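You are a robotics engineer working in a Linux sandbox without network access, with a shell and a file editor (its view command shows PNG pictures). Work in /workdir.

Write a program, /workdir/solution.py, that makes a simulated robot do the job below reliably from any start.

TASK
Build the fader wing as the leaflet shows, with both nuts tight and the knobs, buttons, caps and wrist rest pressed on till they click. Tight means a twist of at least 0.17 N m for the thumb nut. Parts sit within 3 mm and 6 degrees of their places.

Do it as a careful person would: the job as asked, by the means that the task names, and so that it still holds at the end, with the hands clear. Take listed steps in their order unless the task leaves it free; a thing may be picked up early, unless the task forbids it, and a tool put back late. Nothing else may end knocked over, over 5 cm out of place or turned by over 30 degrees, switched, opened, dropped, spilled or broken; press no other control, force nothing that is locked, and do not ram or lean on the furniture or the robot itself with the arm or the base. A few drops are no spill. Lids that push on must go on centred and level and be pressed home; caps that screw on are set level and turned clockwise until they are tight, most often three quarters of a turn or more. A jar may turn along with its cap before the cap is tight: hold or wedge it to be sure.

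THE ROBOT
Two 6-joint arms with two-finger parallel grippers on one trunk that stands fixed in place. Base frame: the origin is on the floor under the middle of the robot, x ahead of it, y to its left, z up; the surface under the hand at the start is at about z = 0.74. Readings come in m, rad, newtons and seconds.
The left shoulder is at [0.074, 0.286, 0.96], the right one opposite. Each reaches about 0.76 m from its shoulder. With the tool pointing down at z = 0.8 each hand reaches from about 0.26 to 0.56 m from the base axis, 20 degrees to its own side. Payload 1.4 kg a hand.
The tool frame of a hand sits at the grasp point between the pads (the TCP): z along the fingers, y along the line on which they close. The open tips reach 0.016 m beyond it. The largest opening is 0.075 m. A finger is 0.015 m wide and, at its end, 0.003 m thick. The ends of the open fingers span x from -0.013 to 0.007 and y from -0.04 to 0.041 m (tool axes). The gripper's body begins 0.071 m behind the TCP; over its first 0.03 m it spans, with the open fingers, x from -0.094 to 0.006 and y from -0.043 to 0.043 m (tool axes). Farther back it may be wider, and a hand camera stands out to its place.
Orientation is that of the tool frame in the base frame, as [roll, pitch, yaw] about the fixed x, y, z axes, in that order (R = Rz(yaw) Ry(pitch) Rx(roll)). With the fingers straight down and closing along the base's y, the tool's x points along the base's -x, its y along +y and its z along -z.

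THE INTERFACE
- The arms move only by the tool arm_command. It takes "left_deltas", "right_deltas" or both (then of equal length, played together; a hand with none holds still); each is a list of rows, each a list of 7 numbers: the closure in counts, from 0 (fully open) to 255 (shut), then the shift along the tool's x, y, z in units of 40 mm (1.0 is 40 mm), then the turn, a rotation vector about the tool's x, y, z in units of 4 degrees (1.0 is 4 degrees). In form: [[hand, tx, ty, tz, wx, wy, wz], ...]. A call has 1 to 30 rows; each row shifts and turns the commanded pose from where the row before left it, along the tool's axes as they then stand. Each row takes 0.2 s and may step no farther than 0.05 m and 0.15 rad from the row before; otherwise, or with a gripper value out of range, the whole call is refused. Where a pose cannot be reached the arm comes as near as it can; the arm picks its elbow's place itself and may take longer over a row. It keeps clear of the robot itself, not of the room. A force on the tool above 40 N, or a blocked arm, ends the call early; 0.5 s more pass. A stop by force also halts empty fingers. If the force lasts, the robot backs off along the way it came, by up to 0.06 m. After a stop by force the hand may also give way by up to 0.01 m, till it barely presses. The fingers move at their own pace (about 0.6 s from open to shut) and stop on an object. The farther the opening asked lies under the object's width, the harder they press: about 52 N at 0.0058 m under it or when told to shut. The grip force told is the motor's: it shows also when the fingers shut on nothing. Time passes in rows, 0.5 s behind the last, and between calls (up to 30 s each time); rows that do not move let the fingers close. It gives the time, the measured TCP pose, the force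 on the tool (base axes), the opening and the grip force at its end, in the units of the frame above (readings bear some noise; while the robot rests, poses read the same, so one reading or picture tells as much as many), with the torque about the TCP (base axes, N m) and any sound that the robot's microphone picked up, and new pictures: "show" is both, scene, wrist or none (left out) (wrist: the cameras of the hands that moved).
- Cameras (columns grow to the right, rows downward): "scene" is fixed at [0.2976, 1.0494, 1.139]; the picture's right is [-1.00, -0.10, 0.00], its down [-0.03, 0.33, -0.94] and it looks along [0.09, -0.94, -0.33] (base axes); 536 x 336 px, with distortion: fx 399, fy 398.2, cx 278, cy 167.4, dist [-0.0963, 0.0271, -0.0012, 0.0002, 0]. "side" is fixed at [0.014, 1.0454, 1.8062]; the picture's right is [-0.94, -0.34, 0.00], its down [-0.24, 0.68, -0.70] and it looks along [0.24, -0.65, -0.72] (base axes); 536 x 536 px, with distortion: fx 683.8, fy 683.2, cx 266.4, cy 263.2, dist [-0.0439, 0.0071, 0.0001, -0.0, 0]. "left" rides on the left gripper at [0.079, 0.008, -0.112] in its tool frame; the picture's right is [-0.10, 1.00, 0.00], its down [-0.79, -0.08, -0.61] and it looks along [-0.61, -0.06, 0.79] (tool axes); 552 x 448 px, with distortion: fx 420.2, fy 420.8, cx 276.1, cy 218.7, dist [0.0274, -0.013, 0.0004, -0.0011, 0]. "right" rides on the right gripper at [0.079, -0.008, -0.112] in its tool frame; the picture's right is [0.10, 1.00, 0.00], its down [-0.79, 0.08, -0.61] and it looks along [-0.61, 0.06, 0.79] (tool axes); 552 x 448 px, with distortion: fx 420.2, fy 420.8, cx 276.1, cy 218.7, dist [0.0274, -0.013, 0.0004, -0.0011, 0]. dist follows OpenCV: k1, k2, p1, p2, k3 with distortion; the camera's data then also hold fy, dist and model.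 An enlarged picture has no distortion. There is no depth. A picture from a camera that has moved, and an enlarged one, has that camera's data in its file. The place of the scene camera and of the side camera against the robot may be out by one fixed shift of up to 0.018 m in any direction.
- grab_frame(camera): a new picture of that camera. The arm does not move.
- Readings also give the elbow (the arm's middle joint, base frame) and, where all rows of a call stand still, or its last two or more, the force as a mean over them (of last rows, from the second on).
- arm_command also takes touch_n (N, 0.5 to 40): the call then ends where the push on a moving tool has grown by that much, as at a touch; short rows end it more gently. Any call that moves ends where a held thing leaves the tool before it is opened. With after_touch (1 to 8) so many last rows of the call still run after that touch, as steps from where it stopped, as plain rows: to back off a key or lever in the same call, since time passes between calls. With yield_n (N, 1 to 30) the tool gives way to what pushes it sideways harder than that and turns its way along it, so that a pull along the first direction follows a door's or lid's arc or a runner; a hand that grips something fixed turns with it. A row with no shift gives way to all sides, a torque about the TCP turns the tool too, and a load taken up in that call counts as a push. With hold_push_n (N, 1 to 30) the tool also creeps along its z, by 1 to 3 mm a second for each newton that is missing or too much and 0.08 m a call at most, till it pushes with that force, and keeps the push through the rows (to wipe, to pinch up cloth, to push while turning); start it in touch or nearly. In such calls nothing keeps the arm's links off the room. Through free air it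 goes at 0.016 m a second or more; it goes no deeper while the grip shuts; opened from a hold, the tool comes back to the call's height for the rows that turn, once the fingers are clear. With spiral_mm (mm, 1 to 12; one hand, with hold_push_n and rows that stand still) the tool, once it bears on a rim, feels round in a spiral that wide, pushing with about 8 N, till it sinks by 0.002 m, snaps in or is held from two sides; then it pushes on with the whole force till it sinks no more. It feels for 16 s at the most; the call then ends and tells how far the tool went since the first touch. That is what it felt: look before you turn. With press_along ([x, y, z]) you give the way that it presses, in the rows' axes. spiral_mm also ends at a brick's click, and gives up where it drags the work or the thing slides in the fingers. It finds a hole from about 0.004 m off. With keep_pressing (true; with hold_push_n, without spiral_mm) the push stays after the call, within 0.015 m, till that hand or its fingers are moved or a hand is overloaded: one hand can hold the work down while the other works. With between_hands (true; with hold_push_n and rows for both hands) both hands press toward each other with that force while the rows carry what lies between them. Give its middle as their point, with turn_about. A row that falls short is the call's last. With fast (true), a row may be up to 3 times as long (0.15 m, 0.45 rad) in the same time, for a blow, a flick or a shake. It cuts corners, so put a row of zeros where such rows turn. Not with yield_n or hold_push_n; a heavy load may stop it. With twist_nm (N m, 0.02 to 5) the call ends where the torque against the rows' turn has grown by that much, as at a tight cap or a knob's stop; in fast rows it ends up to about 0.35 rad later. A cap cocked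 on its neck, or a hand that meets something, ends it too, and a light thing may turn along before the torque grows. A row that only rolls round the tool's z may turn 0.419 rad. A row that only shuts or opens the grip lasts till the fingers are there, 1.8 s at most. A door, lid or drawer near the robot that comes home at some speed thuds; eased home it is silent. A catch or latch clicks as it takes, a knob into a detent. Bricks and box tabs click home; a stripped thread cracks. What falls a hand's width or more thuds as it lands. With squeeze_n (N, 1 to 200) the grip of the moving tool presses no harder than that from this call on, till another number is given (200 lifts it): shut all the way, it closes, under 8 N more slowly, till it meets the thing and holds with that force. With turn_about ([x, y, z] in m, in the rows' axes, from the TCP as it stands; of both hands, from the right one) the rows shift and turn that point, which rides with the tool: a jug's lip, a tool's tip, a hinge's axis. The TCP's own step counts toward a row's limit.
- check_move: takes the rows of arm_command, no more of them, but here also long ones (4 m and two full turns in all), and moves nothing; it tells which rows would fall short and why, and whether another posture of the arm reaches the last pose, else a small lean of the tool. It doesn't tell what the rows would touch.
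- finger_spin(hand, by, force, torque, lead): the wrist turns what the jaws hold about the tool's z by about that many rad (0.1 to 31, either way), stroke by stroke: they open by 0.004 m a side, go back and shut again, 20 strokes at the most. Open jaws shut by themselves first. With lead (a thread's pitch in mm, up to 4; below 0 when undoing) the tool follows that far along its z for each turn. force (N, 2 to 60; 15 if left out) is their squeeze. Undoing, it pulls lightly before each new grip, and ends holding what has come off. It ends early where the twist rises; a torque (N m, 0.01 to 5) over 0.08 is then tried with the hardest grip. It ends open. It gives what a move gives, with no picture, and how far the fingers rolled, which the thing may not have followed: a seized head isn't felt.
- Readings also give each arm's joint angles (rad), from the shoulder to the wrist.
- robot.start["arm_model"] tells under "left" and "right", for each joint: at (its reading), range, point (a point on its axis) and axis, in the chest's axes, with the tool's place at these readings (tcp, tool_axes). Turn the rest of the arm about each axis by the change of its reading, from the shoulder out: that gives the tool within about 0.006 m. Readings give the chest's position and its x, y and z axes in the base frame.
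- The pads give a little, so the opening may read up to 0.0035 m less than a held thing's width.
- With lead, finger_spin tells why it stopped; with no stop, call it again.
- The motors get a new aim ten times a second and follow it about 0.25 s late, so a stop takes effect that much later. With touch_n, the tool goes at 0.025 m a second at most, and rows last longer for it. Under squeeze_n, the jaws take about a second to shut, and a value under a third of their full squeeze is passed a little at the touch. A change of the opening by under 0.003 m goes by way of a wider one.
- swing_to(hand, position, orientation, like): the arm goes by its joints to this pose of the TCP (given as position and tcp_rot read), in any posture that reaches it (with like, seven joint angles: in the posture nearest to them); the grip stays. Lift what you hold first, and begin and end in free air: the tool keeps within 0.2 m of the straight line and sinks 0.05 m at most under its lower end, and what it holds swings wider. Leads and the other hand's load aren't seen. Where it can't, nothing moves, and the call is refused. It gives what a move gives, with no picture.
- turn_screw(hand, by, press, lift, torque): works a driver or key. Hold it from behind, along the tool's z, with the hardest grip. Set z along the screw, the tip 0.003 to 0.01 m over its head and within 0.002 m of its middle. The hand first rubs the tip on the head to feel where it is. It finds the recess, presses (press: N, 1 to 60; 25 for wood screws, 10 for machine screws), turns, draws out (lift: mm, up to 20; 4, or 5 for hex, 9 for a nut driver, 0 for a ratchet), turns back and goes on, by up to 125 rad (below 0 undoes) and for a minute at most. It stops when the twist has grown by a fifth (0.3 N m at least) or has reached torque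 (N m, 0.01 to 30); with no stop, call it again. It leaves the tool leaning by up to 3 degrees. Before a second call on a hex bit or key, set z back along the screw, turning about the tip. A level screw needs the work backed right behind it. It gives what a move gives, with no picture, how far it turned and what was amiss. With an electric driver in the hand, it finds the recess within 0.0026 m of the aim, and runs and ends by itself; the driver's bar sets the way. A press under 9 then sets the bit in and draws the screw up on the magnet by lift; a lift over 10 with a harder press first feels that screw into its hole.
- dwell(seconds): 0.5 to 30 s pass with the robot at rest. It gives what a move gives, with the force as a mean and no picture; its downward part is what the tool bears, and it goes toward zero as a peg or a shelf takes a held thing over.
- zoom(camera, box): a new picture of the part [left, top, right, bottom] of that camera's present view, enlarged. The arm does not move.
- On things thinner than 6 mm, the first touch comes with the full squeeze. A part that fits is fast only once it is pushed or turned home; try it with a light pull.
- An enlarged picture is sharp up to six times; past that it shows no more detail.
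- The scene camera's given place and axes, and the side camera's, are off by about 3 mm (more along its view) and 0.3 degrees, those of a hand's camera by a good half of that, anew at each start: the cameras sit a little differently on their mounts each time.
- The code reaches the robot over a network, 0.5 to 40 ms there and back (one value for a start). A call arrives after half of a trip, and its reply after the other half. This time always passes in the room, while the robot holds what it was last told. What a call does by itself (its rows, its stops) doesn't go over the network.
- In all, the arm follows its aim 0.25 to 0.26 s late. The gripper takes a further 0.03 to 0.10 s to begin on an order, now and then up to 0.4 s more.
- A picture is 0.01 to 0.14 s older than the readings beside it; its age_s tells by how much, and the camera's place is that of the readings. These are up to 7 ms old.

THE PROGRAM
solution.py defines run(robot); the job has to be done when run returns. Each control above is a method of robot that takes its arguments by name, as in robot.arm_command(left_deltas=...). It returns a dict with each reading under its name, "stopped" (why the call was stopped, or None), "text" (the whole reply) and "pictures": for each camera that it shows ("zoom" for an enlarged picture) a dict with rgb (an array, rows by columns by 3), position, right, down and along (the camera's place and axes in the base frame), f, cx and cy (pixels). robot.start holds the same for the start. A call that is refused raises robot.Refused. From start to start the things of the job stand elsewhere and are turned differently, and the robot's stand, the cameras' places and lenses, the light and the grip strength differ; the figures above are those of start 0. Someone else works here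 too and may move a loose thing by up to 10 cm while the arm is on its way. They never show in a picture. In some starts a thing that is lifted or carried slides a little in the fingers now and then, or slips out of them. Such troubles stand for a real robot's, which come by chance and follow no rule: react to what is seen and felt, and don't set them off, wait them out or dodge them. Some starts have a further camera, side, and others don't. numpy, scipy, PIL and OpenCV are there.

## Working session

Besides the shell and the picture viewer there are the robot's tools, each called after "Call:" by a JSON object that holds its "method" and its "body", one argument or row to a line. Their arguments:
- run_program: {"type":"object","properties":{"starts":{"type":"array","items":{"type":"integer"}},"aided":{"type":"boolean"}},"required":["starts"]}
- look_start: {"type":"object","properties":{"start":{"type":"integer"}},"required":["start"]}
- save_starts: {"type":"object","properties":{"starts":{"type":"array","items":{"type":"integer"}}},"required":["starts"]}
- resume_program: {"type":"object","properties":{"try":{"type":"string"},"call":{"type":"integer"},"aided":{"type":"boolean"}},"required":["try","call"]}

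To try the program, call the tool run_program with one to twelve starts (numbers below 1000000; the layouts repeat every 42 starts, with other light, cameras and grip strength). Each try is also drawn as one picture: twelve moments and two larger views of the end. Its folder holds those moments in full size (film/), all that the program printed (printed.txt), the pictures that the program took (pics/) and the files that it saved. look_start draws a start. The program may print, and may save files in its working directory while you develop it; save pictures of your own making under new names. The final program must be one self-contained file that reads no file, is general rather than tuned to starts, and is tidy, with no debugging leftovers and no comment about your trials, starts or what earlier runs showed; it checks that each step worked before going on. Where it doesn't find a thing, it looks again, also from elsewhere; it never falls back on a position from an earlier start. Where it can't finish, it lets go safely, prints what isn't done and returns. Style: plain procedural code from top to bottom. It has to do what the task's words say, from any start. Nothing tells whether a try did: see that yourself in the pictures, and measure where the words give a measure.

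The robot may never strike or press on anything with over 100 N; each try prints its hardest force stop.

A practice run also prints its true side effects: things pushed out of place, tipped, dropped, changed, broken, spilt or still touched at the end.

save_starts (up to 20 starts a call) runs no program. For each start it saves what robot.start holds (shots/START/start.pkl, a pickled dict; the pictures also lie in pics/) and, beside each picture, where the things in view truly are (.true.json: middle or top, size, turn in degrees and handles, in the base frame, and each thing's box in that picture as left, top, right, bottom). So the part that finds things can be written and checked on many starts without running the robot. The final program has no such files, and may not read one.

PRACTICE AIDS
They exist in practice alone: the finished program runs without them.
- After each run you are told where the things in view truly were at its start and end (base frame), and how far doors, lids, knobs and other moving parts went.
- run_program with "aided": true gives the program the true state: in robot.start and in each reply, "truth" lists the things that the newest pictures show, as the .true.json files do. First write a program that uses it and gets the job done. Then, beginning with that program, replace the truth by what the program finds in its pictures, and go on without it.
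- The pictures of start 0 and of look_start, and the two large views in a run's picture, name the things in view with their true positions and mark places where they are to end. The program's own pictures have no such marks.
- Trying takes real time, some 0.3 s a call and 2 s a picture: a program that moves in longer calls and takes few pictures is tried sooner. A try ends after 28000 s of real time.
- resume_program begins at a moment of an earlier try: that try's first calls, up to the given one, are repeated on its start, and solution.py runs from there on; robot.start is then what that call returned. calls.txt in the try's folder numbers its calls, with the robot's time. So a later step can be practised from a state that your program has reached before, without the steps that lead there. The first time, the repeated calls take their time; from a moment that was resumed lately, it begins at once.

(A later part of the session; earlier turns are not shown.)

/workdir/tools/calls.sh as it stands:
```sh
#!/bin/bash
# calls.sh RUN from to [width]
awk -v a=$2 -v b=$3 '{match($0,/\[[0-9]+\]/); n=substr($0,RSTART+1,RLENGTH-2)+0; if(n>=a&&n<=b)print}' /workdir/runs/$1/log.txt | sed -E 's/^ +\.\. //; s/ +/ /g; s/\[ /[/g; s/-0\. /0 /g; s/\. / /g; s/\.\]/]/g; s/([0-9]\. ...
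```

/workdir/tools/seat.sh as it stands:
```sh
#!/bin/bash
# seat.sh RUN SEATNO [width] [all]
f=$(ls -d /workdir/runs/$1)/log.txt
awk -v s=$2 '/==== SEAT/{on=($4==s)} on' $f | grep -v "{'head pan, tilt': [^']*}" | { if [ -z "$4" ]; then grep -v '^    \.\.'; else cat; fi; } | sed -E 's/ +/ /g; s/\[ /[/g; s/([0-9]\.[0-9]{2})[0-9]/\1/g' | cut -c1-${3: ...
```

```bash
cd /workdir && cat src/h_work.py
```

```text
# ---------------------------------------------------------------- taking and moving a part

CARRYING = BOARD + 0.105
LAID_ON = ("fader", "plate", "nut")     # the parts that don't click
HEEL_FIRST = pose(turn(-0.06 * Y), (0.002, 0, 0.0033))      # how a fader enters its pocket, from its seat
TRIES = 25                              # searches and moves for one part
NUT_TWIST = 0.33                        # N m, well over the 0.17 asked for, as the joints' friction blurs it


def sight_board(world, view):
    """Maps the board where a view shows its wooden rim, a line of a warmer colour than what lies on either side."""
    red, _, blue = cv2.split(cv2.blur(view["rgb"].astype(np.float32), (3, 3)))
    warmth, shift = np.float32(np.where(view["covered"], np.nan, (red - blue) / (red + blue + 20))), 0 * X
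    for across, rim in BOARD_RIMS:
        points = carry(world["fitted_bench"], rim * MM)[:, None] + np.outer(range(-16, 17), across) * MM
        profiles = cv2.remap(warmth, np.float32(project(view, points)), None, cv2.INTER_NEAREST, borderValue=np.nan)
        ridges = profiles[:, 4:-4] - np.maximum(profiles[:, :-8], profiles[:, 8:])
        best = np.nansum(ridges, axis=0).argmax()
        if np.sum(ridges[:, best] > 0.08) > max(11, 0.4 * np.isfinite(ridges[:, best]).sum()):
            shift = shift + (best - 12) * MM * across
    note("  board", shift * 1000, level=2)
    map_ground(world, shift)


def follow(world, view, part, reach):
    """Fits a listed part again, near where it was. Gives its pose and a score."""
    shape, span = KINDS[part["kind"]]["shape"], KINDS[part["kind"]]["span"]
    guesses = [turned(part["pose"], Z * step * 0.008 / span, middle_of(shape, part["pose"])) for step in range(-3, 4)]
    return max((refit(world, view, part["kind"], guess, 0.0015 + span / 80) for guess in slide(view, shape, guesses, reach)[:2]),
               key=lambda fit: fit[1])


def relocate(world, view, part, reach):
    """Fits a listed part again, as it lay or else in any other way, allowing for the hand's sag. Gives its pose and a score."""
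    kind, fits = part["kind"], []
    for sag in (0, 0.004, -0.004):
        seen = {**view, "camera": shifted(view["camera"], -Z * sag)}
        frame, score = follow(world, seen, part, reach)
        if kind != "plate" and (kind != "fader" or score < 0.8):
            yaws = heading(frame[:3, 1]) + np.radians([90, -90]) if kind == "wrist rest" else None
            other = recognise(world, seen, kind, carry(frame if score > 0.5 else part["pose"], landmark(kind)), yaws, reach)
            frame, score = other if other[1] > score + 0.05 else (frame, score)
        if "alike" in KINDS[kind]:
            frame, score = refit_lengthwise(world, seen, kind, frame)
        fits.append((shifted(frame, Z * sag), score - 8 * abs(sag)))
        if score > 0.8 or unit(view["camera"][:3, 3] - frame[:3, 3])[2] > 0.75:
            break
    frame, score = max(fits, key=lambda fit: fit[1])
    note("locate", kind, float(score), np.r_[difference(part["pose"], frame)] * 1000, "tilt", int(np.degrees(np.arccos(np.clip(frame[2, 2], -1, 1)))), len(fits))
    keep("fit", name=kind, pose=frame, view=view["n"], score=score)  #dev
    return frame, score


def locate_on_chassis(world, arm, part):
    """Looks at a part that lies loose on the chassis. Tells if it is there."""
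    place = inv(world["chassis"]) @ part["pose"]
    view = sight_chassis(world, arm, part["kind"], part["pose"]) or look(arm)
    part["pose"] = world["chassis"] @ place
    part["pose"], score = max((track(view, KINDS[part["kind"]]["shape"], guess, 0.002, (0.003,) * 3 + (0.1,) * 3, 800)
                               for guess in (part["pose"], relocate(world, view, part, 0.01)[0])), key=lambda fit: fit[1])
    note("on chassis", float(score), np.r_[difference(world["chassis"] @ place, part["pose"])] * 1000)
    keep("fit", name=part["kind"], pose=part["pose"], view=view["n"], score=score)  #dev
    return score > 0.55


def locate(world, arm, part):
    """Looks at a part from just above it and corrects the map around it and the hand's height. Tells if it is there."""
    shape, span = (KINDS[part["kind"]][key] for key in ("shape", "span"))
    if on_chassis(world, middle_of(shape, part["pose"])):
        return locate_on_chassis(world, arm, part)
    for reach in (0.013, 0.035):
        view = look(arm, middle_of(shape, part["pose"]), span + 2 * reach)
        sight_board(world, view)
        frame, score = relocate(world, {**view, "heights": cv2.dilate(without_stand(world["ground"]), np.ones((11, 11)))}, part, reach)
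        if score > max((0.68 if part["kind"] == "nut" else 0.74) - 0.06 * len(world["misses"]), 0.52):
            break
    else:
        world["misses"].append(middle_of(shape, part["pose"]))
        return False
    sag = -Z * np.clip(clearance(world["ground"], surface_points(shape, frame)), -0.004, 0.004)
    note("  sag", sag[2] * 1000)
    arm["base"], view["camera"], part["pose"] = (shifted(each, sag) for each in (arm["base"], view["camera"], frame))
    sight_board(world, view)
    for other in world["parts"]:
        shape = KINDS[other["kind"]]["shape"]
        near = norm((other["pose"] - part["pose"])[:3, 3]) < span + 0.05
        if other is not part and near and in_view(view, carry(other["pose"], shape["corners"])).mean() > 0.6:
            frame, score = follow(world, view, other, 0.006)
            frame = stand(world, view, shape, frame)
            if score > 0.75 and norm(middle_of(shape, frame) - middle_of(shape, other["pose"])) < 0.008:
                other["pose"] = frame
    return True


def approach(world, move):
    """Brings the open hand over the part and plans the move anew from what it sees there. Gives that move, or None."""
    arm, part = take_arm(world, move["arm"]["side"]), move["part"]
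    for _ in range(4):
        planned = move["tool"]
        obstacles = obstacle_map(world)
        height = max(0.035, 0.008 - clearance(without_stand(obstacles), hand_at(planned, 0.06)))
        arm["closure"] = closure_for(0.06 if trunk_room(arm, planned, 0.06) > 0.01 else move["opening"])
        if not travel(arm, shifted(planned, height * way_up(planned)), CARRYING, obstacles):
            arm["shunned"] += [planned] * 4
            return None
        DEV["tag"] = "pre " + part["kind"]  #dev
        if not locate(world, arm, part):
            strike_off(world, part)
            arm["shunned"].append(planned)
            return None
        move = plan_move(world, arm, part, move["make_goals"], move["skews"], planned)
        if move["cost"] == np.inf:
            return None
        if (norm(difference(planned, move["tool"]), axis=1) < (0.025, 0.4)).all():
            return move
    return None


def grip(world, move):
    """Grips the part and lifts it. Gives the hold, with the part's pose in the tool's frame, or None."""
    arm, part = move["arm"], move["part"]
    shape, start, tool = KINDS[part["kind"]]["shape"], tool_pose(arm), move["tool"]
    set_opening(arm, move["opening"])
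    path = [shifted(tool, way_up(tool) * height) for height in (0.03, 0.022, 0.016, 0.01, 0.005, 0.001)]
    if move["narrow"]:
        glide(arm, *path[:3])
        line_up(arm, pose(), path[2], (0.7 * MM, 2.5 * MM, 0.03))
    glide(arm, *path[3 * move["narrow"]:])
    miss = line_up(arm, pose(), tool, (1.2 * MM, 1.2 * MM, 0.04))
    if miss < 0.004:
        set_opening(arm, 0)
    note("grip", miss * 1000, "opening", move["opening"] * 1000, "width", arm["width"] * 1000, move["grasp"]["width"] * 1000)
    if miss >= 0.004 or arm["width"] < min(move["grasp"]["width"], 0.013) - 0.003:
        set_opening(arm, move["opening"])
        glide(arm, path[0], start)
        arm["shunned"].append(tool)
        part["score"] -= 0.2
        return None
    held = inv(tool_pose(arm)) @ part["pose"]
    squaring = swing_between((held @ move["grasp"]["tool"])[:3, 1], Y)
    choices = [turned(held, squaring * share, PAD) for share in np.linspace(1, 0, 11 if norm(squaring) > 0.2 else 1)]
    held = min(choices, key=lambda choice: abs(np.ptp(carry(choice, shape["corners"])[:, 1]) - arm["width"] - MM))
    hold = {"kind": part["kind"], "width": arm["width"], "seen_at": part["pose"][:3, 3],
            "pose": shifted(held, -Y * carry(held @ move["grasp"]["tool"], PAD))}
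    strike_off(world, part)
    set_load(arm, KINDS[part["kind"]].get("weight", 0))
    glide(arm, shifted(tool, Z * 0.025), step=0.005)
    if still_held(arm, hold) and height_over(arm, tool) > 0.01:
        return hold
    note("not lifted", arm["width"] * 1000, height_over(arm, tool) * 1000)
    let_go(arm, 0.004)
    return None


def still_held(arm, hold):
    return arm["width"] > min(hold["width"], 0.013) - 0.004


def sight_held(arm, hold):
    """Corrects how the part sits in the fingers, where it may have slid or swung. Gives the view."""
    shape, span = KINDS[hold["kind"]]["shape"], KINDS[hold["kind"]]["span"]
    view = look(arm, (tool_pose(arm) @ hold["pose"])[:3, 3], span)
    believed, pad, closing = view["tool"] @ hold["pose"], carry(view["tool"], PAD), view["tool"][:3, 1]
    fits = []
    for along, down, swing in itertools.product(range(-6, 7, 2), (0, 3, 6), (0, 0.15, -0.15, 0.35, -0.35)):
        guess = shifted(turned(believed, closing * swing, pad), (along * unit(np.cross(closing, Z)) - down * Z) * MM)
        frame, score = track(view, shape, guess, 0.002, (0.002, 0.002, 0.0006, 0.03, 0.03, 0.03), 500)
        doubt = 10 * norm(carry(frame @ inv(believed), pad) - pad) + 0.7 * norm(difference(believed, frame)[1])
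        fits.append((frame, score - doubt))
    frame, score = max(fits, key=lambda fit: fit[1])
    note("  held", float(score), np.r_[difference(hold["pose"], inv(view["tool"]) @ frame)] * 1000, "width", arm["width"] * 1000)
    keep("fit", name=hold["kind"], pose=frame, view=view["n"], score=score)  #dev
    hold["seen_at"] = pad
    if score > 0.5:
        hold["pose"] = inv(view["tool"]) @ frame
    return view


def let_go(arm, gap):
    """Opens the fingers by a gap on each side and draws them off the part."""
    set_load(arm, 0)
    set_opening(arm, arm["width"] + 2 * gap + MM)
    tool = tool_pose(arm)
    glide(arm, shifted(tool, way_up(tool) * 0.02), shifted(tool, way_up(tool) * 0.02 + Z * 0.02))


def place_aside(world, move, hold, obstacles):
    """Chooses a free place on the board for the held part, or else the one it came from. Gives a gap and a pose."""
    arm, grasp = move["arm"], {"tool": inv(hold["pose"]), "width": move["arm"]["width"]}
    goals = board_goals(world, arm, {"kind": hold["kind"], "pose": tool_pose(arm) @ hold["pose"]}, obstacles)
    strained = [(goal, extra + 1, steepest + 4) for goal, extra, steepest in goals]
    cost, gap, goal = min(best_goal(arm, obstacles, grasp, goals), best_goal(arm, obstacles - 0.002, grasp, strained),
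                          key=lambda choice: choice[0])
    if cost > 4:
        arm["shunned"].append(move["tool"])
    if cost == np.inf:
        gap, goal = 0.002, move["tool"] @ hold["pose"]
        goal = shifted(goal, -Z * min(clearance(world["ground"], surface_points(KINDS[hold["kind"]]["shape"], goal)), 0))
    note("aside", float(cost), goal[:3, 3] * 1000, "tilt", int(np.degrees(np.arccos(np.clip(goal[2, 2], -1, 1)))))
    return gap, goal


def set_aside(world, move, hold):
    """Sets the held part down where it is easier to take. Where it meets something on the way down, it goes elsewhere."""
    arm, shape, obstacles, gap = move["arm"], KINDS[hold["kind"]]["shape"], obstacle_map(world), 0.002
    DEV["tag"] = "held " + hold["kind"]  #dev
    for _ in range(3):
        if not still_held(arm, hold):
            break
        sight_held(arm, hold)
        gap, goal = place_aside(world, move, hold, obstacles)
        travel(arm, shifted(goal @ inv(hold["pose"]), Z * 0.02), CARRYING, obstacles)
        if not still_held(arm, hold):
            break
        sight_held(arm, hold)
        tool = goal @ inv(hold["pose"])
        tool = shifted(tool, Z * max(0, MM - clearance(obstacles, hand_at(tool, arm["width"] + 2 * gap))))
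        glide(arm, tool, step=0.004)
        line_up(arm, pose(), tool, (5 * MM, 0.8 * MM, 0.2))
        if height_over(arm, tool) < 0.007:
            break
        note("place taken")
        cv2.circle(obstacles, ((goal[:2, 3] - MAP_CORNER) / MM).astype(int), 45, BOARD + 0.02, -1)
    if still_held(arm, hold):
        axis = np.abs(goal[2, :3]).argmax()
        goal = turned(goal, swing_between(goal[:3, axis] * np.sign(goal[2, axis]), Z), goal[:3, 3])
        goal = shifted(goal, -Z * clearance(world["ground"], surface_points(shape, goal)))
        world["parts"].append({"kind": hold["kind"], "pose": goal, "score": 1.5})
    let_go(arm, gap)


# ---------------------------------------------------------------- fitting a part

def assembly_shape(world):
    """The chassis with all that is fitted to it."""
    pieces = [(CHASSIS, pose()), *((KINDS[kind]["shape"], seat) for kind, seat in world["fitted"])]
    return make_shape(*([carry(seat, item * MM) / MM for shape, seat in pieces for item in shape[key]]
                        for key in ("solids", "marks")))


def sight_chassis(world, arm, kind, frame):
    """Corrects the chassis's place and the hand's height from a view around a part. Gives that view, or None."""
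    for span, reach in ((max(KINDS[kind]["span"], 0.11), 0), (1, 0.03)):
        view = look(arm, frame[:3, 3], span)
        mask = cv2.dilate(np.uint8(silhouette(view, KINDS[kind]["shape"]["solids"], frame)), np.ones((7, 7))) > 0
        beside, guesses = {**view, "covered": view["covered"] | mask}, [world["chassis"]]
        if reach:
            guesses = [world["chassis"] @ pose(turn(Z * yaw), shift) for yaw in np.arange(-3, 3.1, 0.5) * reach
                       for shift in block(*[(-reach / 2, 0, reach / 2)] * 2, [0])]
            guesses = [track(beside, world["assembly"], guess, 0.01, (0.02, 0.02, 0.02, 0.2, 0.2, 0.1), 1500)[0]
                       for guess in slide(beside, world["assembly"], guesses, reach / 2)[:4]]
        seen, score = max((track(beside, world["assembly"], guess, 0.004, (0.004, 0.004, 0.002, 0.003, 0.003, 0.01), 2500)
                           for guess in guesses), key=lambda fit: fit[1])
        note("  chassis", float(score), np.r_[difference(world["chassis"], seen)] * 1000)
        keep("fit", name="assembly", fitted=list(world["fitted"]), pose=seen, view=view["n"], score=score)  #dev
        if score > 0.55 and seen[2, 2] > 0.999 and abs(seen[2, 3] - BOARD) < 0.008:
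            world["chassis"] = flat_on_board(seen)
            correction = world["chassis"] @ inv(seen)
            arm["base"], view["camera"] = correction @ arm["base"], correction @ view["camera"]
            return view
    return None


def find_chassis_again(world):
    """Looks for the chassis from high above, in case it has been moved."""
    arm = take_arm(world, "left")
    travel(arm, overlook(arm, world["chassis"][:3, 3], [0.4, 0.33, 0.26]), 0.92)
< truncated lines 268-289 >
    return (KINDS[kind]["mouth"] - KINDS[kind].get("short", 0)) * MM


def aim_at_seat(world, arm, hold, planned, aside):
    """Lines the held part up just over its seat and dips it. Gives the tool's pose for the seated part, or None."""
    kind = hold["kind"]
    mouth = entry_height(kind)
    tolerance = np.array([0.35 * MM, 1.5 * MM, 0.005 if KINDS[kind]["span"] > 0.1 else 0.01 * KINDS[kind]["turns"]])
    DEV["tag"] = "hover " + kind  #dev
    if not still_held(arm, hold) or not (kind == "plate" or sight_chassis(world, arm, kind, tool_pose(arm) @ hold["pose"])):
        return None
    seat = shifted(sight_stem(world, sight_held(arm, hold), hold, planned), aside)
    entry = shifted(seat @ HEEL_FIRST if kind == "fader" else seat, Z * mouth)

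    def tool_for(place):
        return world["chassis"] @ place @ inv(hold["pose"])

    room = clearance(height_map(world), hand_at(tool_for(seat), arm["width"]))
    if reach_margin(arm, tool_for(seat)) < 0 or room < -0.003 or norm(difference(tool_pose(arm), tool_for(seat))[1]) > 0.4:
        note("cannot seat", room * 1000, reach_margin(arm, tool_for(seat)))
        return None
    if kind == "fader":
        clear_of_wall = shifted(entry, (0.006, 0, 0.025))
        glide(arm, tool_for(clear_of_wall))
        line_up(arm, hold["pose"], world["chassis"] @ clear_of_wall, (2 * MM, 5 * MM, 0.03))
        glide(arm, tool_for(shifted(entry, (0.0035, 0, 0.005))), step=0.006)
    else:
        glide(arm, shifted(tool_for(entry), Z * max(0.012, 0.028 - mouth)), shifted(tool_for(entry), (0.002, 0, 0.005)), step=0.006)
    line_up(arm, hold["pose"], world["chassis"] @ entry, tolerance * [3, 1, 2], 0.004)
    DEV["tag"] = "near " + kind  #dev
    if kind != "plate":
        sight_chassis(world, arm, kind, tool_pose(arm) @ hold["pose"])
    if line_up(arm, hold["pose"], world["chassis"] @ entry, tolerance, 0.0037) > 0.006:
        note("not lined up")
        return None
    dip(arm, height_over(arm, tool_for(entry)) + 0.003)
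    if kind == "fader":
        press(arm, tool_for(entry), 1.5, 1.8, 15)
        note("  heel in", np.r_[difference(tool_for(seat), tool_pose(arm))] * 1000)
        glide(arm, tool_for(shifted(entry, (-0.005, 0, -0.0043))), step=0.002)
        note("  drawn back", np.r_[difference(tool_for(seat), tool_pose(arm))] * 1000)
        press(arm, tool_for(seat), 3, 1.8, 15, pull=-2 * world["chassis"][:3, 0])
    return tool_for(seat)


def wiggle(arm, tool, height):
    """Sways the held part ever wider under a light push till it has sunk to a height over its seat. Tells if it has."""
    for sway in (1.8, 2.5, 3.2):
        if "snap" not in arm["heard"]:
            press(arm, tool, 2, sway, 15)
        note("  wiggled", np.r_[difference(tool, tool_pose(arm))] * 1000, arm["heard"])
        if height_over(arm, tool) < height or "snap" in arm["heard"]:
            return True
    return False


def press_home(arm, tool, forces):
    """Presses ever harder until there is a click."""
    for force in forces:
        if "snap" not in arm["heard"] and height_over(arm, tool) > -0.007:
            press(arm, tool, force)
            note("  pressed", force, np.r_[difference(tool, tool_pose(arm))] * 1000, arm["heard"])


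def work_in(arm, kind, tool):
    """Works a part that was dipped at its seat all the way down. Tells whether it got there."""
    entered = entry_height(kind) - (0.0027 if kind == "fader" else 0.0032)
    sunk = wiggle(arm, tool, entered if kind in LAID_ON else min(entered, height_over(arm, tool) - MM))
    if not sunk and kind == "plate":
        feel_round(arm)
    elif not sunk and kind == "fader":
        press(arm, tool, 2, 2.5, 15, pull=600 * difference(tool_pose(arm), tool)[0] * [1, 1, 0])
    elif not sunk and kind != "nut":
        press(arm, tool, 7, 1.8, 15)
    note("  felt", np.r_[difference(tool, tool_pose(arm))] * 1000, arm["heard"], level=1 + sunk)
    if "snap" in arm["heard"] or height_over(arm, tool) > entered:
        return "snap" in arm["heard"]
    if height_over(arm, tool) > 0.003:
        glide(arm, tool, step=0.003)
    if kind in LAID_ON:
        wiggle(arm, tool, 0.0012)
        return True
    press_home(arm, tool, (6, 13, 18))
    return "snap" in arm["heard"] or (kind != "button" and height_over(arm, tool) < entry_height(kind) - 0.008)


def insert(world, move, hold):
    """Carries the held part to its seat and works it in. Tells whether it went in, or at least holds against a light pull."""
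    arm, kind, planned = move["arm"], hold["kind"], inv(world["chassis"]) @ move["goal"]
    hover = Z * max(entry_height(kind) + 0.014, 0.032)
    above_seat = shifted(move["goal"] @ inv(hold["pose"]), hover)
    if not any(still_held(arm, hold) and travel(arm, above_seat, CARRYING + 0.015, obstacle_map(world)) for _ in range(2)):
        return False
    arm["heard"] = ""
    for attempt, aside in enumerate((0, 0, 0.8, 0.8, 0.8)):
        tool = aim_at_seat(world, arm, hold, planned, turn(Z * 2.1 * attempt) @ X * aside * MM)
        if tool is None:
            return False
        note("dipped", attempt, np.r_[difference(tool, tool_pose(arm))] * 1000)
        if work_in(arm, kind, tool):
            return True
        glide(arm, shifted(tool, Z * (entry_height(kind) + 0.005)))
        if height_over(arm, tool) < 0.002:
            note("holds fast")
            return True
        glide(arm, shifted(tool, hover))
    return False


def round_nut(arm, point, yaw):
    """The upright tool with a point between its pads, turned by yaw from the way in which the arm reaches there."""
    axes = leaning(arm, point, yaw / DEGREE, 0)
    return pose(axes, point - axes @ PAD)


def stroke(arm, point, last, **options):
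    """Turns the hand about a point between its pads, as far as a yaw."""
    first = heading(turn(-Z * heading(point - arm["foot"])) @ -tool_pose(arm)[:3, 0])
    yaws = [first, *np.linspace(first, last, int(abs(last - first) / 0.135) + 2)]
    drive(arm, [joints_for(arm, round_nut(arm, point, yaw)) for yaw in yaws], **options)
    note("  stroke", np.r_[difference(round_nut(arm, point, last), tool_pose(arm))] * 1000, arm["width"] * 1000, level=1 if last < 0 else 2)


def bears_twist(arm):
    """Twists the gripped nut with the wrist's motor, again while it gives. Tells whether it comes to bear that."""
    for _ in range(3):
        send(arm, [at_ease(arm) + [0, 0, 0, 0, 0, 0.063]] * 3)
        twist = (STIFFNESS * (arm["aim"] - arm["joints"] - 1.3 * arm["friction"]))[5]
        note("  twist", float(twist), arm["joints"][5], arm["reply"]["left_moment"][2], arm["width"] * 1000, arm["heard"])
        if not 0.19 < twist < NUT_TWIST:
            break
    return twist >= NUT_TWIST and arm["width"] > 0.017


def tighten(arm, seat):
    """Screws the held nut down its stud, stroke by stroke. Tells whether it got tight."""
    stroke(arm, seat + 0.0175 * Z, -1.85)
    for _ in range(24):
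        set_opening(arm, 0.045)
        stroke(arm, seat + 0.0125 * Z, 1.85)
        renew_aim(arm, arm["aim"])
        line_up(arm, pose(), round_nut(arm, seat + 0.0125 * Z, 1.85), (1.5 * MM, 2.5 * MM, 1))
        set_opening(arm, 0)
        if bears_twist(arm):
            return True
        stroke(arm, seat + 0.011 * Z, -1.85, squeeze_n=18, twist_nm=0.12)
    return False


def inspect(world, arm, kind, seat):
    """Looks at a part that was let go at its seat. Gives its pose from the seat, or None if it isn't there."""
    shape, place = KINDS[kind]["shape"], carry(world["chassis"], seat[:3, 3])
    lies = [pose(position=Z * height * MM) for height in np.arange(0, KINDS[kind]["mouth"] + 2, 3)]
    DEV["tag"] = "put " + kind  #dev
    set_opening(arm, 0.07)
    if kind == "fader":
        lies += [pose(turn(0.05 * end * Y), (-0.002 * end, 0, 0.00275)) for end in (1, -1)]
        travel(arm, viewpoint(arm, place + 0.01 * Z, pointing_down(-1.45, 0.1), 0.21), CARRYING - 0.01)
    elif KINDS[kind]["span"] > 0.2:
        travel(arm, shifted(tool_pose(arm), Z * 0.09), CARRYING)
    view = sight_chassis(world, arm, kind, world["chassis"] @ seat)
    if view is None:
        return None
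    frame, score = max((track(view, shape, world["chassis"] @ seat @ lie, 0.002, (0.0004, 0.0004, 0.004, 0.02, 0.02, 0.03), 800)
                        for lie in lies), key=lambda fit: fit[1])
    note("  inspect", float(score), np.r_[difference(world["chassis"] @ seat, frame)] * 1000)
    keep("fit", name=kind, pose=frame, view=view["n"], score=score, camera=view["camera"])  #dev
    return inv(world["chassis"] @ seat) @ frame if score > 0.45 else None


def press_from_above(world, arm, kind, seat, axes, height):
    """Presses on a part's top with shut fingers until it clicks. Tells whether the fingers met the part."""
    top = KINDS[kind]["shape"]["corners"][:, 2].max()
    set_opening(arm, 0.004)
    for along in (0, 0.05, -0.05) if kind == "wrist rest" else (0,):
        tool = pose(axes, carry(world["chassis"] @ seat, np.array([0, along, top + 0.005])) - axes @ PAD)
        glide(arm, shifted(tool, Z * 0.025), shifted(tool, Z * (height + 0.004)))
        line_up(arm, pose(), shifted(tool, Z * height), (1.5 * MM, 3 * MM, 0.1), 0.003)
        note("from above")
        press_home(arm, tool, (6, 13, 20, 28))
        met = height_over(arm, tool) > -0.007
        glide(arm, shifted(tool, Z * 0.03))
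        if "snap" in arm["heard"] or not met:
            break
    return met


def fit_held_part(world, move, hold):
    """Fits the held part and checks that it sits right. Tells whether it does."""
    arm, kind = move["arm"], hold["kind"]
    seat = shifted(inv(world["chassis"]) @ move["goal"], -Z * KINDS[kind].get("short", 0) * MM)
    if not insert(world, move, hold):
        set_aside(world, move, hold)
        return False
    fast = tighten(arm, carry(world["chassis"], seat[:3, 3])) if kind == "nut" else kind in LAID_ON
    axes = tool_pose(arm)[:3, :3]
    let_go(arm, move["gap"])
    off = inspect(world, arm, kind, seat)
    if kind not in LAID_ON and "snap" not in arm["heard"] and off is not None and off[2, 2] > 0.98:
        met = press_from_above(world, arm, kind, seat, axes, max(off[2, 3], 0))
        off = inspect(world, arm, kind, seat) if met else None
    if (kind not in LAID_ON and "snap" in arm["heard"]) or (kind == "nut" and fast and off is None):
        fast, off = True, pose()
    if off is None:
        return False
    corners = KINDS[kind]["shape"]["corners"]
    note("  off", np.abs(carry(off, corners) - corners).max(0) * 1000, fast)
    if not fast or np.abs(carry(off, corners) - corners).max() > (0.0045 if kind == "plate" else 0.0027):
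        world["parts"].append({"kind": kind, "pose": world["chassis"] @ seat @ off, "score": 2})
        return False
    world["fitted"].append((kind, seat @ pose(turn(Z * heading(off[:3, 0])), off[:3, 3] * [1, 1, 0])))
    world["assembly"] = assembly_shape(world)
    map_ground(world)
    return True


def fit_next_part(world):
    """Finds, takes and fits the part that the leaflet asks for next. Tells whether that worked."""
    kind = SEATS[len(world["fitted"])][0]
    last_seen, searches, world["misses"] = world["chassis"][:3, 3], 0, []
    for _ in range(TRIES):
        parts = parts_of(world, kind)
        if len(parts) < still_needed(world, kind) and (searches < 2 or not parts):
            DEV["tag"] = "again"  #dev
            survey(world, [kind], last_seen, searches % 2 != on_chassis(world, last_seen))
            searches += 1
            continue
        strays = [part for part in parts if on_chassis(world, part["pose"][:3, 3])]
        move = choose_move(world, strays or parts)
        if strays and move["cost"] == np.inf:
            move = choose_move(world, parts)
        if move["cost"] == np.inf:
            note("no move")
            world["parts"] = [part for part in world["parts"] if part["kind"] != kind]
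            continue
        note("MOVE", move["part"]["kind"], move["arm"]["side"], move["make_goals"].__name__, float(move["cost"]), move["part"]["pose"][:3, 3] * 1000, "z", move["tool"][:3, 2])
        last_seen = move["part"]["pose"][:3, 3]
        if kind == "plate" and move["make_goals"] is seat_goals:
            arm = take_arm(world, "left")
            travel(arm, shifted(move["goal"] @ move["grasp"]["tool"], Z * 0.03), CARRYING)
            sight_chassis(world, arm, "nut", move["goal"])
        move = approach(world, move)
        hold = move and grip(world, move)
        if hold and move["make_goals"] is board_goals:
            set_aside(world, move, hold)
        elif hold and fit_held_part(world, move, hold):
            return True
        elif hold:
            find_chassis_again(world)
        if hold and len(parts_of(world, kind)) < len(parts):
            last_seen, searches = hold["seen_at"], 0
    return False


# ---------------------------------------------------------------- the job

def set_up(world):
    """Finds the chassis, learns both arms' errors from it and lists the parts. Tells whether the chassis is there."""
    chassis = find_chassis(take_arm(world, "left"))
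    if chassis is None:
        return False
    world["chassis"] = world["fitted_bench"] = chassis = calibrate(world["left"], chassis, 0.05)
    world["leaflet"] = chassis @ pose(position=(0.213, -0.22, 0))
    arm = take_arm(world, "right")
    calibrate(arm, chassis, 1e-4)
    tool = overlook(arm, carry(world["leaflet"], 0.015 * X), [0.33, 0.29, 0.37])
    if tool is not None and travel(arm, tool, BOARD + 0.13):
        DEV["tag"] = "leaflet"  #dev
        sight_leaflet(world, look(arm))
    map_ground(world)
    DEV["tag"] = "survey"  #dev
    for kinds, thorough in itertools.product((["plate"], KINDS), (False, True)):
        if not thorough or any(len(parts_of(world, kind)) < still_needed(world, kind) for kind in kinds):
            survey(world, kinds, carry(chassis, 0.3 * Y), thorough)
    return True


def put_down(arm):
    """Lowers what the hand may still hold until it touches, and lets go of it."""
    if arm["closure"] == 255:
        tool = tool_pose(arm)
        path = straight(tool, shifted(tool, Z * (BOARD + 0.02 - tool[2, 3])), 0.005)
        drive(arm, [joints_for(arm, lower) for lower in path], touch_n=10)
        let_go(arm, 0.004)


def run(robot):
    arms = {side: new_arm(robot, side) for side in ("left", "right")}
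    world = {**arms, "parts": [], "fitted": [], "misses": [], "assembly": CHASSIS}
    try:
        going_well = set_up(world)
        while going_well and len(world["fitted"]) < len(SEATS):
            going_well = fit_next_part(world)
    except robot.Refused as refusal:
        print("The robot refused a move:", refusal)
    for arm in arms.values():
        with contextlib.suppress(robot.Refused):
            put_down(arm)
            park(arm)
    left_over = [kind for kind, _ in SEATS[len(world["fitted"]):]]
    print("Not fitted: " + ", ".join(left_over) if left_over else "The fader wing is built.")
```

```bash
cd /workdir && tools/calls.sh 027_start58 1393 1410 420; echo; tools/calls.sh 027_start88 1356 1370 420
```

```text
[1393] nudge [0 5.4 0 0 -1.8 0 ] [-1.8 3.1 2.1 -1.3 -3.5 0.9] [1.6 1.7 1.6 2.1 1.7 1.7]
[1393] line_up [0.1 0.1 -0.3 4.2] [-5.3 4.1]
[1394] chassis 0.80 [0.2 -1.7 -0.6 1 0.3 -6.2]
[1394] line_up [0.5 -1.1 -1.2 -2 ] [-4.2 4.4]
[1395] nudge [0 0 0 -3.3 2.8 0 ] [1.6 -0.3 0.6 -4.8 5.4 -0.1] [1.6 1.5 1.6 2 1.5 1.7]
[1395] line_up [-0.1 0.1 -0.7 -3.7] [2.6 4.2]
[1396] dipped 0 [0.1 -1 3.9 6.5 8.9 2.2]
[1397] wiggled [1.4 -1.7 3.3 -1.5 6.3 6.3] 
[1398] wiggled [0.6 -2.5 3.1 -1.2 4.1 3.2] 
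[1399] wiggled [0.9 -2.5 0.9 -5.2 3.9 -0.7] 
[1399] felt [0.9 -2.5 0.9 -5.2 3.9 -0.7] 
[1400] pressed 6 [0.2 -3 -3.7 -5.9 5.4 -1.3] 
[1401] pressed 13 [0 -2.1 -5.3 -7.7 7.6 2.4] 
[1402] pressed 18 [-0.6 -2.8 -6 -5.6 5.6 2.9] 
[1403] !! arm_command {'heard': 'snap'}
[1404] !! arm_command {'heard': 'pop'}
[1407] renewed [1.1 -19.4 -16.2 10.8 -0.1 7.6]
[1408] chassis 0.86 [-0.1 2.5 1 0.4 0.1 6.9]
[1408] inspect 0.99 [0 0 1.1 1.7 1 -0.5]
[1408] off [0 0 0] True
[1410] renewed [7.7 -15.9 18.6 -18.8 -5 -6.4]

[1356] nudge [0 0 0 -2.4 -2.7 -3.3] [3.9 0.1 -0.2 -0.4 0.7 -0.5] [1.6 1.6 1.6 2.7 3 3 ]
[1356] line_up [0.1 -0.7 -0.7 -1.1] [8.7 -0.6]
[1357] nudge [0 0 0 -1.1 2.9 0 ] [-1.6 0 0 0.8 3.4 0 ] [1.6 1.6 1.6 2.9 1.8 3 ]
[1357] line_up [0.8 0.2 -0.5 0.5] [11 -3.2]
[1358] nudge [0 0 0 -2.2 -2.9 0 ] [-0.5 -0.6 0.4 -2.2 -1.9 -0.2] [1.6 1.6 1.6 2.9 3 3 ]
[1358] line_up [0.3 0.2 -0.7 0.8] [10.7 -0.3]
[1359] nudge [0 0 0 0 -1.8 0 ] [-0.1 1.1 -1.1 1.8 -1.9 -0.1] [1.6 1.6 1.6 2.9 3 3 ]
[1359] line_up [0.3 -0.2 -0.7 0.7] [8.2 -0.6]
[1360] dipped 2 [-0.5 0.9 2.3 1 20.2 2.3]
[1361] wiggled [0.2 0.3 0.2 -1.8 13.8 -3.7] 
[1361] felt [0.2 0.3 0.2 -1.8 13.8 -3.7] 
[1362] !! arm_command {'heard': 'snap'}
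[1362] pressed 6 [-0.1 -0.4 -5.2 -4.6 11.8 -4.2] snap
[1364] !! arm_command {'heard': 'pop'}
[1367] renewed [1 -22.4 -13.4 8.5 12 2.1]
[1368] chassis 0.85 [-1.3 -0.4 0.6 0.5 -0.2 -1.2]
[1368] inspect 1.00 [0 0 -0.1 3.9 -0.3 -4.4]
[1368] off [0 0 0] True
[1370] renewed [5.4 -19.7 16.7 -17 -8.8 -6 ]
```

```bash
cd /workdir && tools/seat.sh 027_start58 19 200 | tail -32; echo; tools/seat.sh 027_start88 19 200 | tail -22; grep -c "pop" runs/02*/calls.txt | grep -v ":0"
```

```text
[1375] ==== SEAT 19 wrist rest t 2522.20 cpu 160.19 wall 3864.20 MB 231
[1375] MOVE wrist rest left seat_goals 0.40 [319.5 397.6 749.1] z [-0. 0. -1.]
[1378] locate wrist rest 1.05 [-0. 2.1 1. 0.1 -0. 1.5] tilt 0 1
[1378] sag -0.95
[1382] grip 0.64 opening 44.00 width 25.10 26.00
[1387] chassis 0.78 [-0.5 1.6 1.9 0.4 0.6 6.4]
[1388] held 0.99 [0.6 0.1 -0.2 3.3 1.8 -2. ] width 25.10
[1394] chassis 0.80 [0.2 -1.7 -0.6 1. 0.3 -6.2]
[1396] dipped 0 [0.1 -1. 3.9 6.5 8.9 2.2]
[1397] wiggled [1.4 -1.7 3.3 -1.5 6.3 6.3] 
[1398] wiggled [0.6 -2.5 3.1 -1.2 4.1 3.2] 
[1399] wiggled [0.9 -2.5 0.9 -5.2 3.9 -0.7] 
[1400] pressed 6 [0.2 -3. -3.7 -5.9 5.4 -1.3] 
[1401] pressed 13 [0. -2.1 -5.3 -7.7 7.6 2.4] 
[1402] pressed 18 [-0.6 -2.8 -6. -5.6 5.6 2.9] 
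[1403] !! arm_command {'heard': 'snap'}
[1404] !! arm_command {'heard': 'pop'}
[1408] chassis 0.86 [-0.1 2.5 1. 0.4 0.1 6.9]
[1408] inspect 0.99 [0. 0. 1.1 1.7 1. -0.5]
[1408] off [0. 0. 0.] True

[1320] wiggled [2.3 -0.8 6.9 -1.2 7.2 1.4] 
[1321] wiggled [2.1 -1. 6.9 -1.1 5.1 1. ] 
[1322] felt [1.5 -1.9 6.8 -1.6 4.8 -0.4] 
[1325] chassis 0.87 [-0.7 -0.8 -0.4 0.4 0.1 -3.3]
[1326] held 0.99 [-0. -0. -0.3 3.3 -2.8 -0.1] width 25.20
[1331] chassis 0.79 [0.8 -0.4 0.2 0.4 0.2 -0.1]
[1338] dipped 1 [1.8 -0.4 6.8 -10.1 0.9 -3. ]
[1339] wiggled [1.4 -1.2 7.6 -8.9 2.8 -3.9] 
[1340] wiggled [1.4 -0.9 7.4 -9. 1.4 2.8] 
[1341] wiggled [1.9 -0.3 7.4 -9. 1.4 2.9] 
[1342] felt [1. -1.5 6.9 -9.4 3.1 0.1] 
[1345] chassis 0.89 [-0.5 0.5 -0.4 0.2 0. -0.3]
[1346] held 0.99 [0.2 -0. -0.2 1.3 5. -0.3] width 25.20
[1349] chassis 0.78 [0.6 0.5 0.5 0. 0.1 3.1]
[1360] dipped 2 [-0.5 0.9 2.3 1. 20.2 2.3]
[1361] wiggled [0.2 0.3 0.2 -1.8 13.8 -3.7] 
[1362] !! arm_command {'heard': 'snap'}
[1362] pressed 6 [-0.1 -0.4 -5.2 -4.6 11.8 -4.2] snap
[1364] !! arm_command {'heard': 'pop'}
[1368] chassis 0.85 [-1.3 -0.4 0.6 0.5 -0.2 -1.2]
[1368] inspect 1.00 [0. 0. -0.1 3.9 -0.3 -4.4]
[1368] off [0. 0. 0.] True
```

```bash
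cd /workdir && grep -c "'pop'" runs/02*/log.txt | grep -v ":0"; sed -n '1401,1406p' runs/027_start58/calls.txt | cut -c1-400; cat dev/hooks.py | head -80; for s in 47 86 90 92 95 96 98 103; do echo "-- $s"; tools/seat.sh 027_start$s 19 160 | grep -i "pressed\|snap\|inspect\|dipped\|MOVE"; done
```

```text
runs/021_start13/log.txt:2
runs/021_start2/log.txt:1
runs/021_start5/log.txt:1
runs/021_start8/log.txt:2
runs/022_start1/log.txt:1
runs/022_start3/log.txt:1
runs/027_start58/log.txt:1
runs/027_start88/log.txt:1
1401 2572.6 s arm_command
1402 2574.9 s arm_command
1403 2576.1 s arm_command
1404 2578.2 s arm_command
1405 2579.3 s arm_command
1406 2581.7 s arm_command
import pickle as _pk, time as _tm, os as _os
np.set_printoptions(precision=1,suppress=True,linewidth=220)
DEV=dict(n=0,t=0,truth=None,tag='',f=None)
def note(*a,level=1):
    s=' '.join('%.3f'%x if isinstance(x,float) else str(x) for x in a)
    with open('log.txt','a') as f: print(('' if level==1 else '    .. ')+'[%d]'%DEV['n'],s,file=f)
def keep(kind,**d):
    with open('log.pkl','ab') as f: _pk.dump(dict(kind=kind,n=DEV['n'],tag=DEV['tag'],**d),f)
def keep_view(arm,view):
    view['n']=DEV['n']; view['width']=arm['width']; view['side']=arm['side']
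    keep('view',view={k:v for k,v in view.items() if k not in('rgb','covered')},truth=DEV['truth'])
class Recorder:
    def __init__(s,r): s.r=r; s.start=r.start; s.Refused=r.Refused; DEV['truth']=r.start.get('truth')
    def __getattr__(s,name):
        def call(**k):
            r=getattr(s.r,name)(**k); DEV['n']+=1
            if r.get('truth') is not None: DEV['truth']=r['truth']
            if name not in('zoom','grab_frame'):
                keep('call',name=name,args={a:b for a,b in k.items() if 'deltas' not in a},r={a:b for a,b in r.items() if a not in('pictures','truth')})
                odd={a:b for a,b in r.items() if not a.startswith(('left_','right_','chest','time_s','text','pictures','truth','left joints','right joints','stops so','stopped in','head pan')) and b}
                if odd: note('!!',name,str(odd)[:330])
            return r
        return call
def things(name): return [t for t in DEV['truth'] if name in t['name']]
-- 47
[1443] MOVE wrist rest left seat_goals 0.41 [283.6 592.2 749.1] z [0. -0. -1.]
[1463] dipped 0 [-1.2 -0.7 2.5 -0.5 14. 1.9]
[1467] pressed 6 [-0.1 -1.8 -3.7 -6.2 6. -5.5] 
[1468] pressed 13 [-0.1 -0.8 -5. -7.8 7.6 1.3] 
[1469] pressed 18 [-0.3 -1. -5.5 -7.8 7.5 1. ] 
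[1475] inspect 0.98 [0.2 0. 0.5 2.6 7.6 -3.7]
[1479] !! arm_command {'heard': 'snap'}
[1479] pressed 6 [-0.3 -2.2 0.3 -3.8 10.5 -2.5] snap
[1484] inspect 0.97 [0.4 -0. 0.1 0.9 15.6 3.5]
-- 86
[1435] MOVE wrist rest left seat_goals 0.38 [287.6 455.2 749.1] z [-0. -0. -1.]
[1463] dipped 0 [1.5 -1.4 7.6 -4.4 1.7 -3.8]
[1485] dipped 1 [0.6 -1.9 7.9 -2.8 -4.4 -2.1]
[1508] dipped 2 [2.9 1. 7.5 -1.3 1.3 2.2]
[1535] dipped 3 [0.2 -2.3 6.9 20. -19.8 -3.8]
[1551] dipped 4 [1.5 -1.3 7.1 13.1 -18.1 0.6]
[1569] MOVE wrist rest left seat_goals 0.40 [388.4 444.7 749.1] z [-0. 0. -1.]
[1591] dipped 0 [1.4 -1.9 7.6 3.6 3.5 -5.3]
[1613] dipped 1 [0.5 -1.3 7.5 6.5 -6.8 -3.5]
[1634] dipped 2 [1.1 -0.8 6.7 14.7 -2. -4.2]
[1665] dipped 3 [1.8 -2.2 8.3 22.3 1.9 -3.4]
[1680] dipped 4 [1.7 -1.3 7.6 15.3 1.7 -0.1]
[1707] MOVE wrist rest left seat_goals 0.40 [386.4 444.7 749.1] z [-0. 0. -1.]
[1735] dipped 0 [0.1 0.8 3.8 14.4 13.4 1.5]
[1739] pressed 6 [-0.4 -2. -3.6 1.6 8.4 -7.2] 
[1740] !! arm_command {'heard': 'snap'}
[1740] pressed 13 [0.2 0. -5.5 -1.5 9.3 1.7] snap
[1746] inspect 0.98 [0.2 0. 0.6 5.6 7.4 0.7]
-- 90
[1258] MOVE wrist rest left seat_goals 2.22 [266.4 576.9 746.1] z [0.6 0. -0.8]
[1261] MOVE wrist rest left board_goals 2.56 [256.8 583.3 753. ] z [-0. 0. -1.]
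[1279] MOVE wrist rest left seat_goals 0.42 [336.1 539.3 749.1] z [0. 0. -1.]
[1306] dipped 0 [1.6 0.1 7.4 -0.7 5.6 1.8]
[1337] dipped 1 [1.5 -0.5 7.4 0.9 1.6 -6.1]
[1359] dipped 2 [-2.2 1.4 2.2 -1.8 26.6 1.7]
[1361] pressed 6 [-1.2 -0.2 -5. -5.5 16.6 -3.1] 
[1362] pressed 13 [-1.3 -0. -5.9 -8.5 16.9 -0.6] 
[1363] pressed 18 [-1.4 -0.7 -6.4 -9.4 16.9 -2. ] 
[1369] inspect 0.97 [0. -0. 0.3 0.2 1.6 -3.4]
[1373] !! arm_command {'heard': 'snap'}
[1373] pressed 6 [-0.3 -2.3 -0.1 -5.8 9.2 -5.3] snap
[1378] inspect 0.97 [0.2 -0. -0.4 2.5 7.9 -1.3]
-- 92
[1415] MOVE wrist rest left seat_goals 0.37 [251.5 529.4 749.1] z [0. -0. -1.]
[1446] dipped 0 [1. -1.7 7.3 2.5 5.3 -2.2]
[1463] dipped 1 [0.2 -1.5 7.7 7.4 5.7 -5.7]
[1485] dipped 2 [1.8 -0.7 7.4 4.5 6.8 0. ]
[1508] dipped 3 [0.3 -1.9 8.1 2.8 9.1 -7.1]
[1530] dipped 4 [1.7 -0.8 7.7 4.5 8.2 -0.5]
[1548] MOVE wrist rest left seat_goals 0.40 [395.6 435.6 749.1] z [-0. 0. -1.]
[1573] dipped 0 [1.4 -1.3 7.7 -4.4 8.4 -1.7]
[1593] dipped 1 [0.3 -3.5 7.7 0.4 -4.1 -5.1]
[1613] dipped 2 [1.1 -1.1 8. -0.5 2.3 -2. ]
[1637] dipped 3 [-2.4 0. 4.1 6.7 10.9 -2. ]
[1641] pressed 6 [-1.4 -1. -3.6 -2.8 14.5 -5.1] 
[1642] !! arm_command {'heard': 'snap'}
[1642] pressed 13 [-1.7 -0.9 -5.2 -2.8 12.5 -0.7] snap
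[1648] inspect 1.00 [0.2 -0. -0.6 -0.9 6.9 -1. ]
-- 95
[1438] MOVE wrist rest left seat_goals 0.40 [323.8 454.2 749.1] z [0. 0. -1.]
[1458] dipped 0 [0.2 0.4 4.3 0.5 12.5 2.8]
[1462] !! arm_command {'heard': 'snap'}
[1462] pressed 6 [0.5 -2.6 -5. -4.3 7.5 -6.7] snap
[1468] inspect 1.00 [0.1 -0. -1.1 -0.7 5. -2.2]
-- 96
[1301] MOVE wrist rest left seat_goals 0.38 [259.8 409.3 749.1] z [-0. 0. -1.]
[1325] dipped 0 [2.5 -0.1 8.9 2. 5.7 2.8]
[1346] dipped 1 [-0.8 0.5 2. 5.9 22.4 -2.3]
[1349] pressed 6 [-0.2 -1.2 -5. -5.4 15.8 -2.8] 
[1350] pressed 13 [-0.5 -1.1 -7.4 -8. 14.9 -1.6] 
[1356] inspect 0.97 [0.4 -0. -1.1 -1.1 13.9 -4.7]
[1360] !! arm_command {'heard': 'snap'}
[1360] pressed 6 [0.1 -1. -0.5 1.1 1. -4. ] snap
[1365] inspect 0.97 [0. 0. -0.5 1.5 1.3 -6. ]
-- 98
[1314] MOVE wrist rest left board_goals 3.38 [278.3 524.4 753. ] z [0. 0. -1.]
[1412] MOVE wrist rest left board_goals 3.25 [290.6 471.1 753. ] z [-0. 0.3 -0.9]
[1556] MOVE wrist rest left board_goals 2.79 [291.7 451.5 776.4] z [0.1 0. -1. ]
[1581] MOVE wrist rest left seat_goals 0.45 [387.4 446. 749.1] z [-0. -0. -1.]
[1611] dipped 0 [0.1 -0.2 4.2 0.4 10.9 3.3]
[1614] pressed 6 [-0.3 -1.9 -0.8 -4.7 8.2 -2.6] 
[1615] pressed 13 [-0.3 -1.2 -1.2 -4.8 10.1 0.8] 
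[1616] pressed 18 [-0.3 -0.8 -1.5 -2.8 12.1 1.1] 
[1633] dipped 1 [1.6 -1. 8. 4.8 -9.3 -4.3]
[1639] pressed 6 [-0.1 -1.5 -2.2 0.5 6.5 1. ] 
[1640] pressed 13 [-0.6 -1.7 -3.1 1.4 7.5 0.4] 
[1641] pressed 18 [-0.5 -0.9 -3.6 1.5 7.4 1.2] 
[1647] inspect 0.99 [-0.2 -0. 0.8 -2.1 -7.4 -1. ]
[1652] !! arm_command {'heard': 'snap'}
[1652] pressed 6 [-2.8 -0.3 1. 0.9 14.8 0.2] snap
[1657] inspect 0.99 [0. -0. -0.6 -1.8 -0.5 -1.6]
-- 103
[1331] MOVE wrist rest left seat_goals 0.39 [316.4 446.2 749.1] z [0. -0. -1.]
[1361] dipped 0 [-0.5 1.7 0.3 0.5 16.4 -1.7]
[1364] !! arm_command {'heard': 'snap'}
[1364] pressed 6 [-0.9 -0.6 -3.7 1.3 7.3 -0.8] snap
[1370] inspect 0.99 [0.1 0. -0. 2.5 5.2 -0.4]
```

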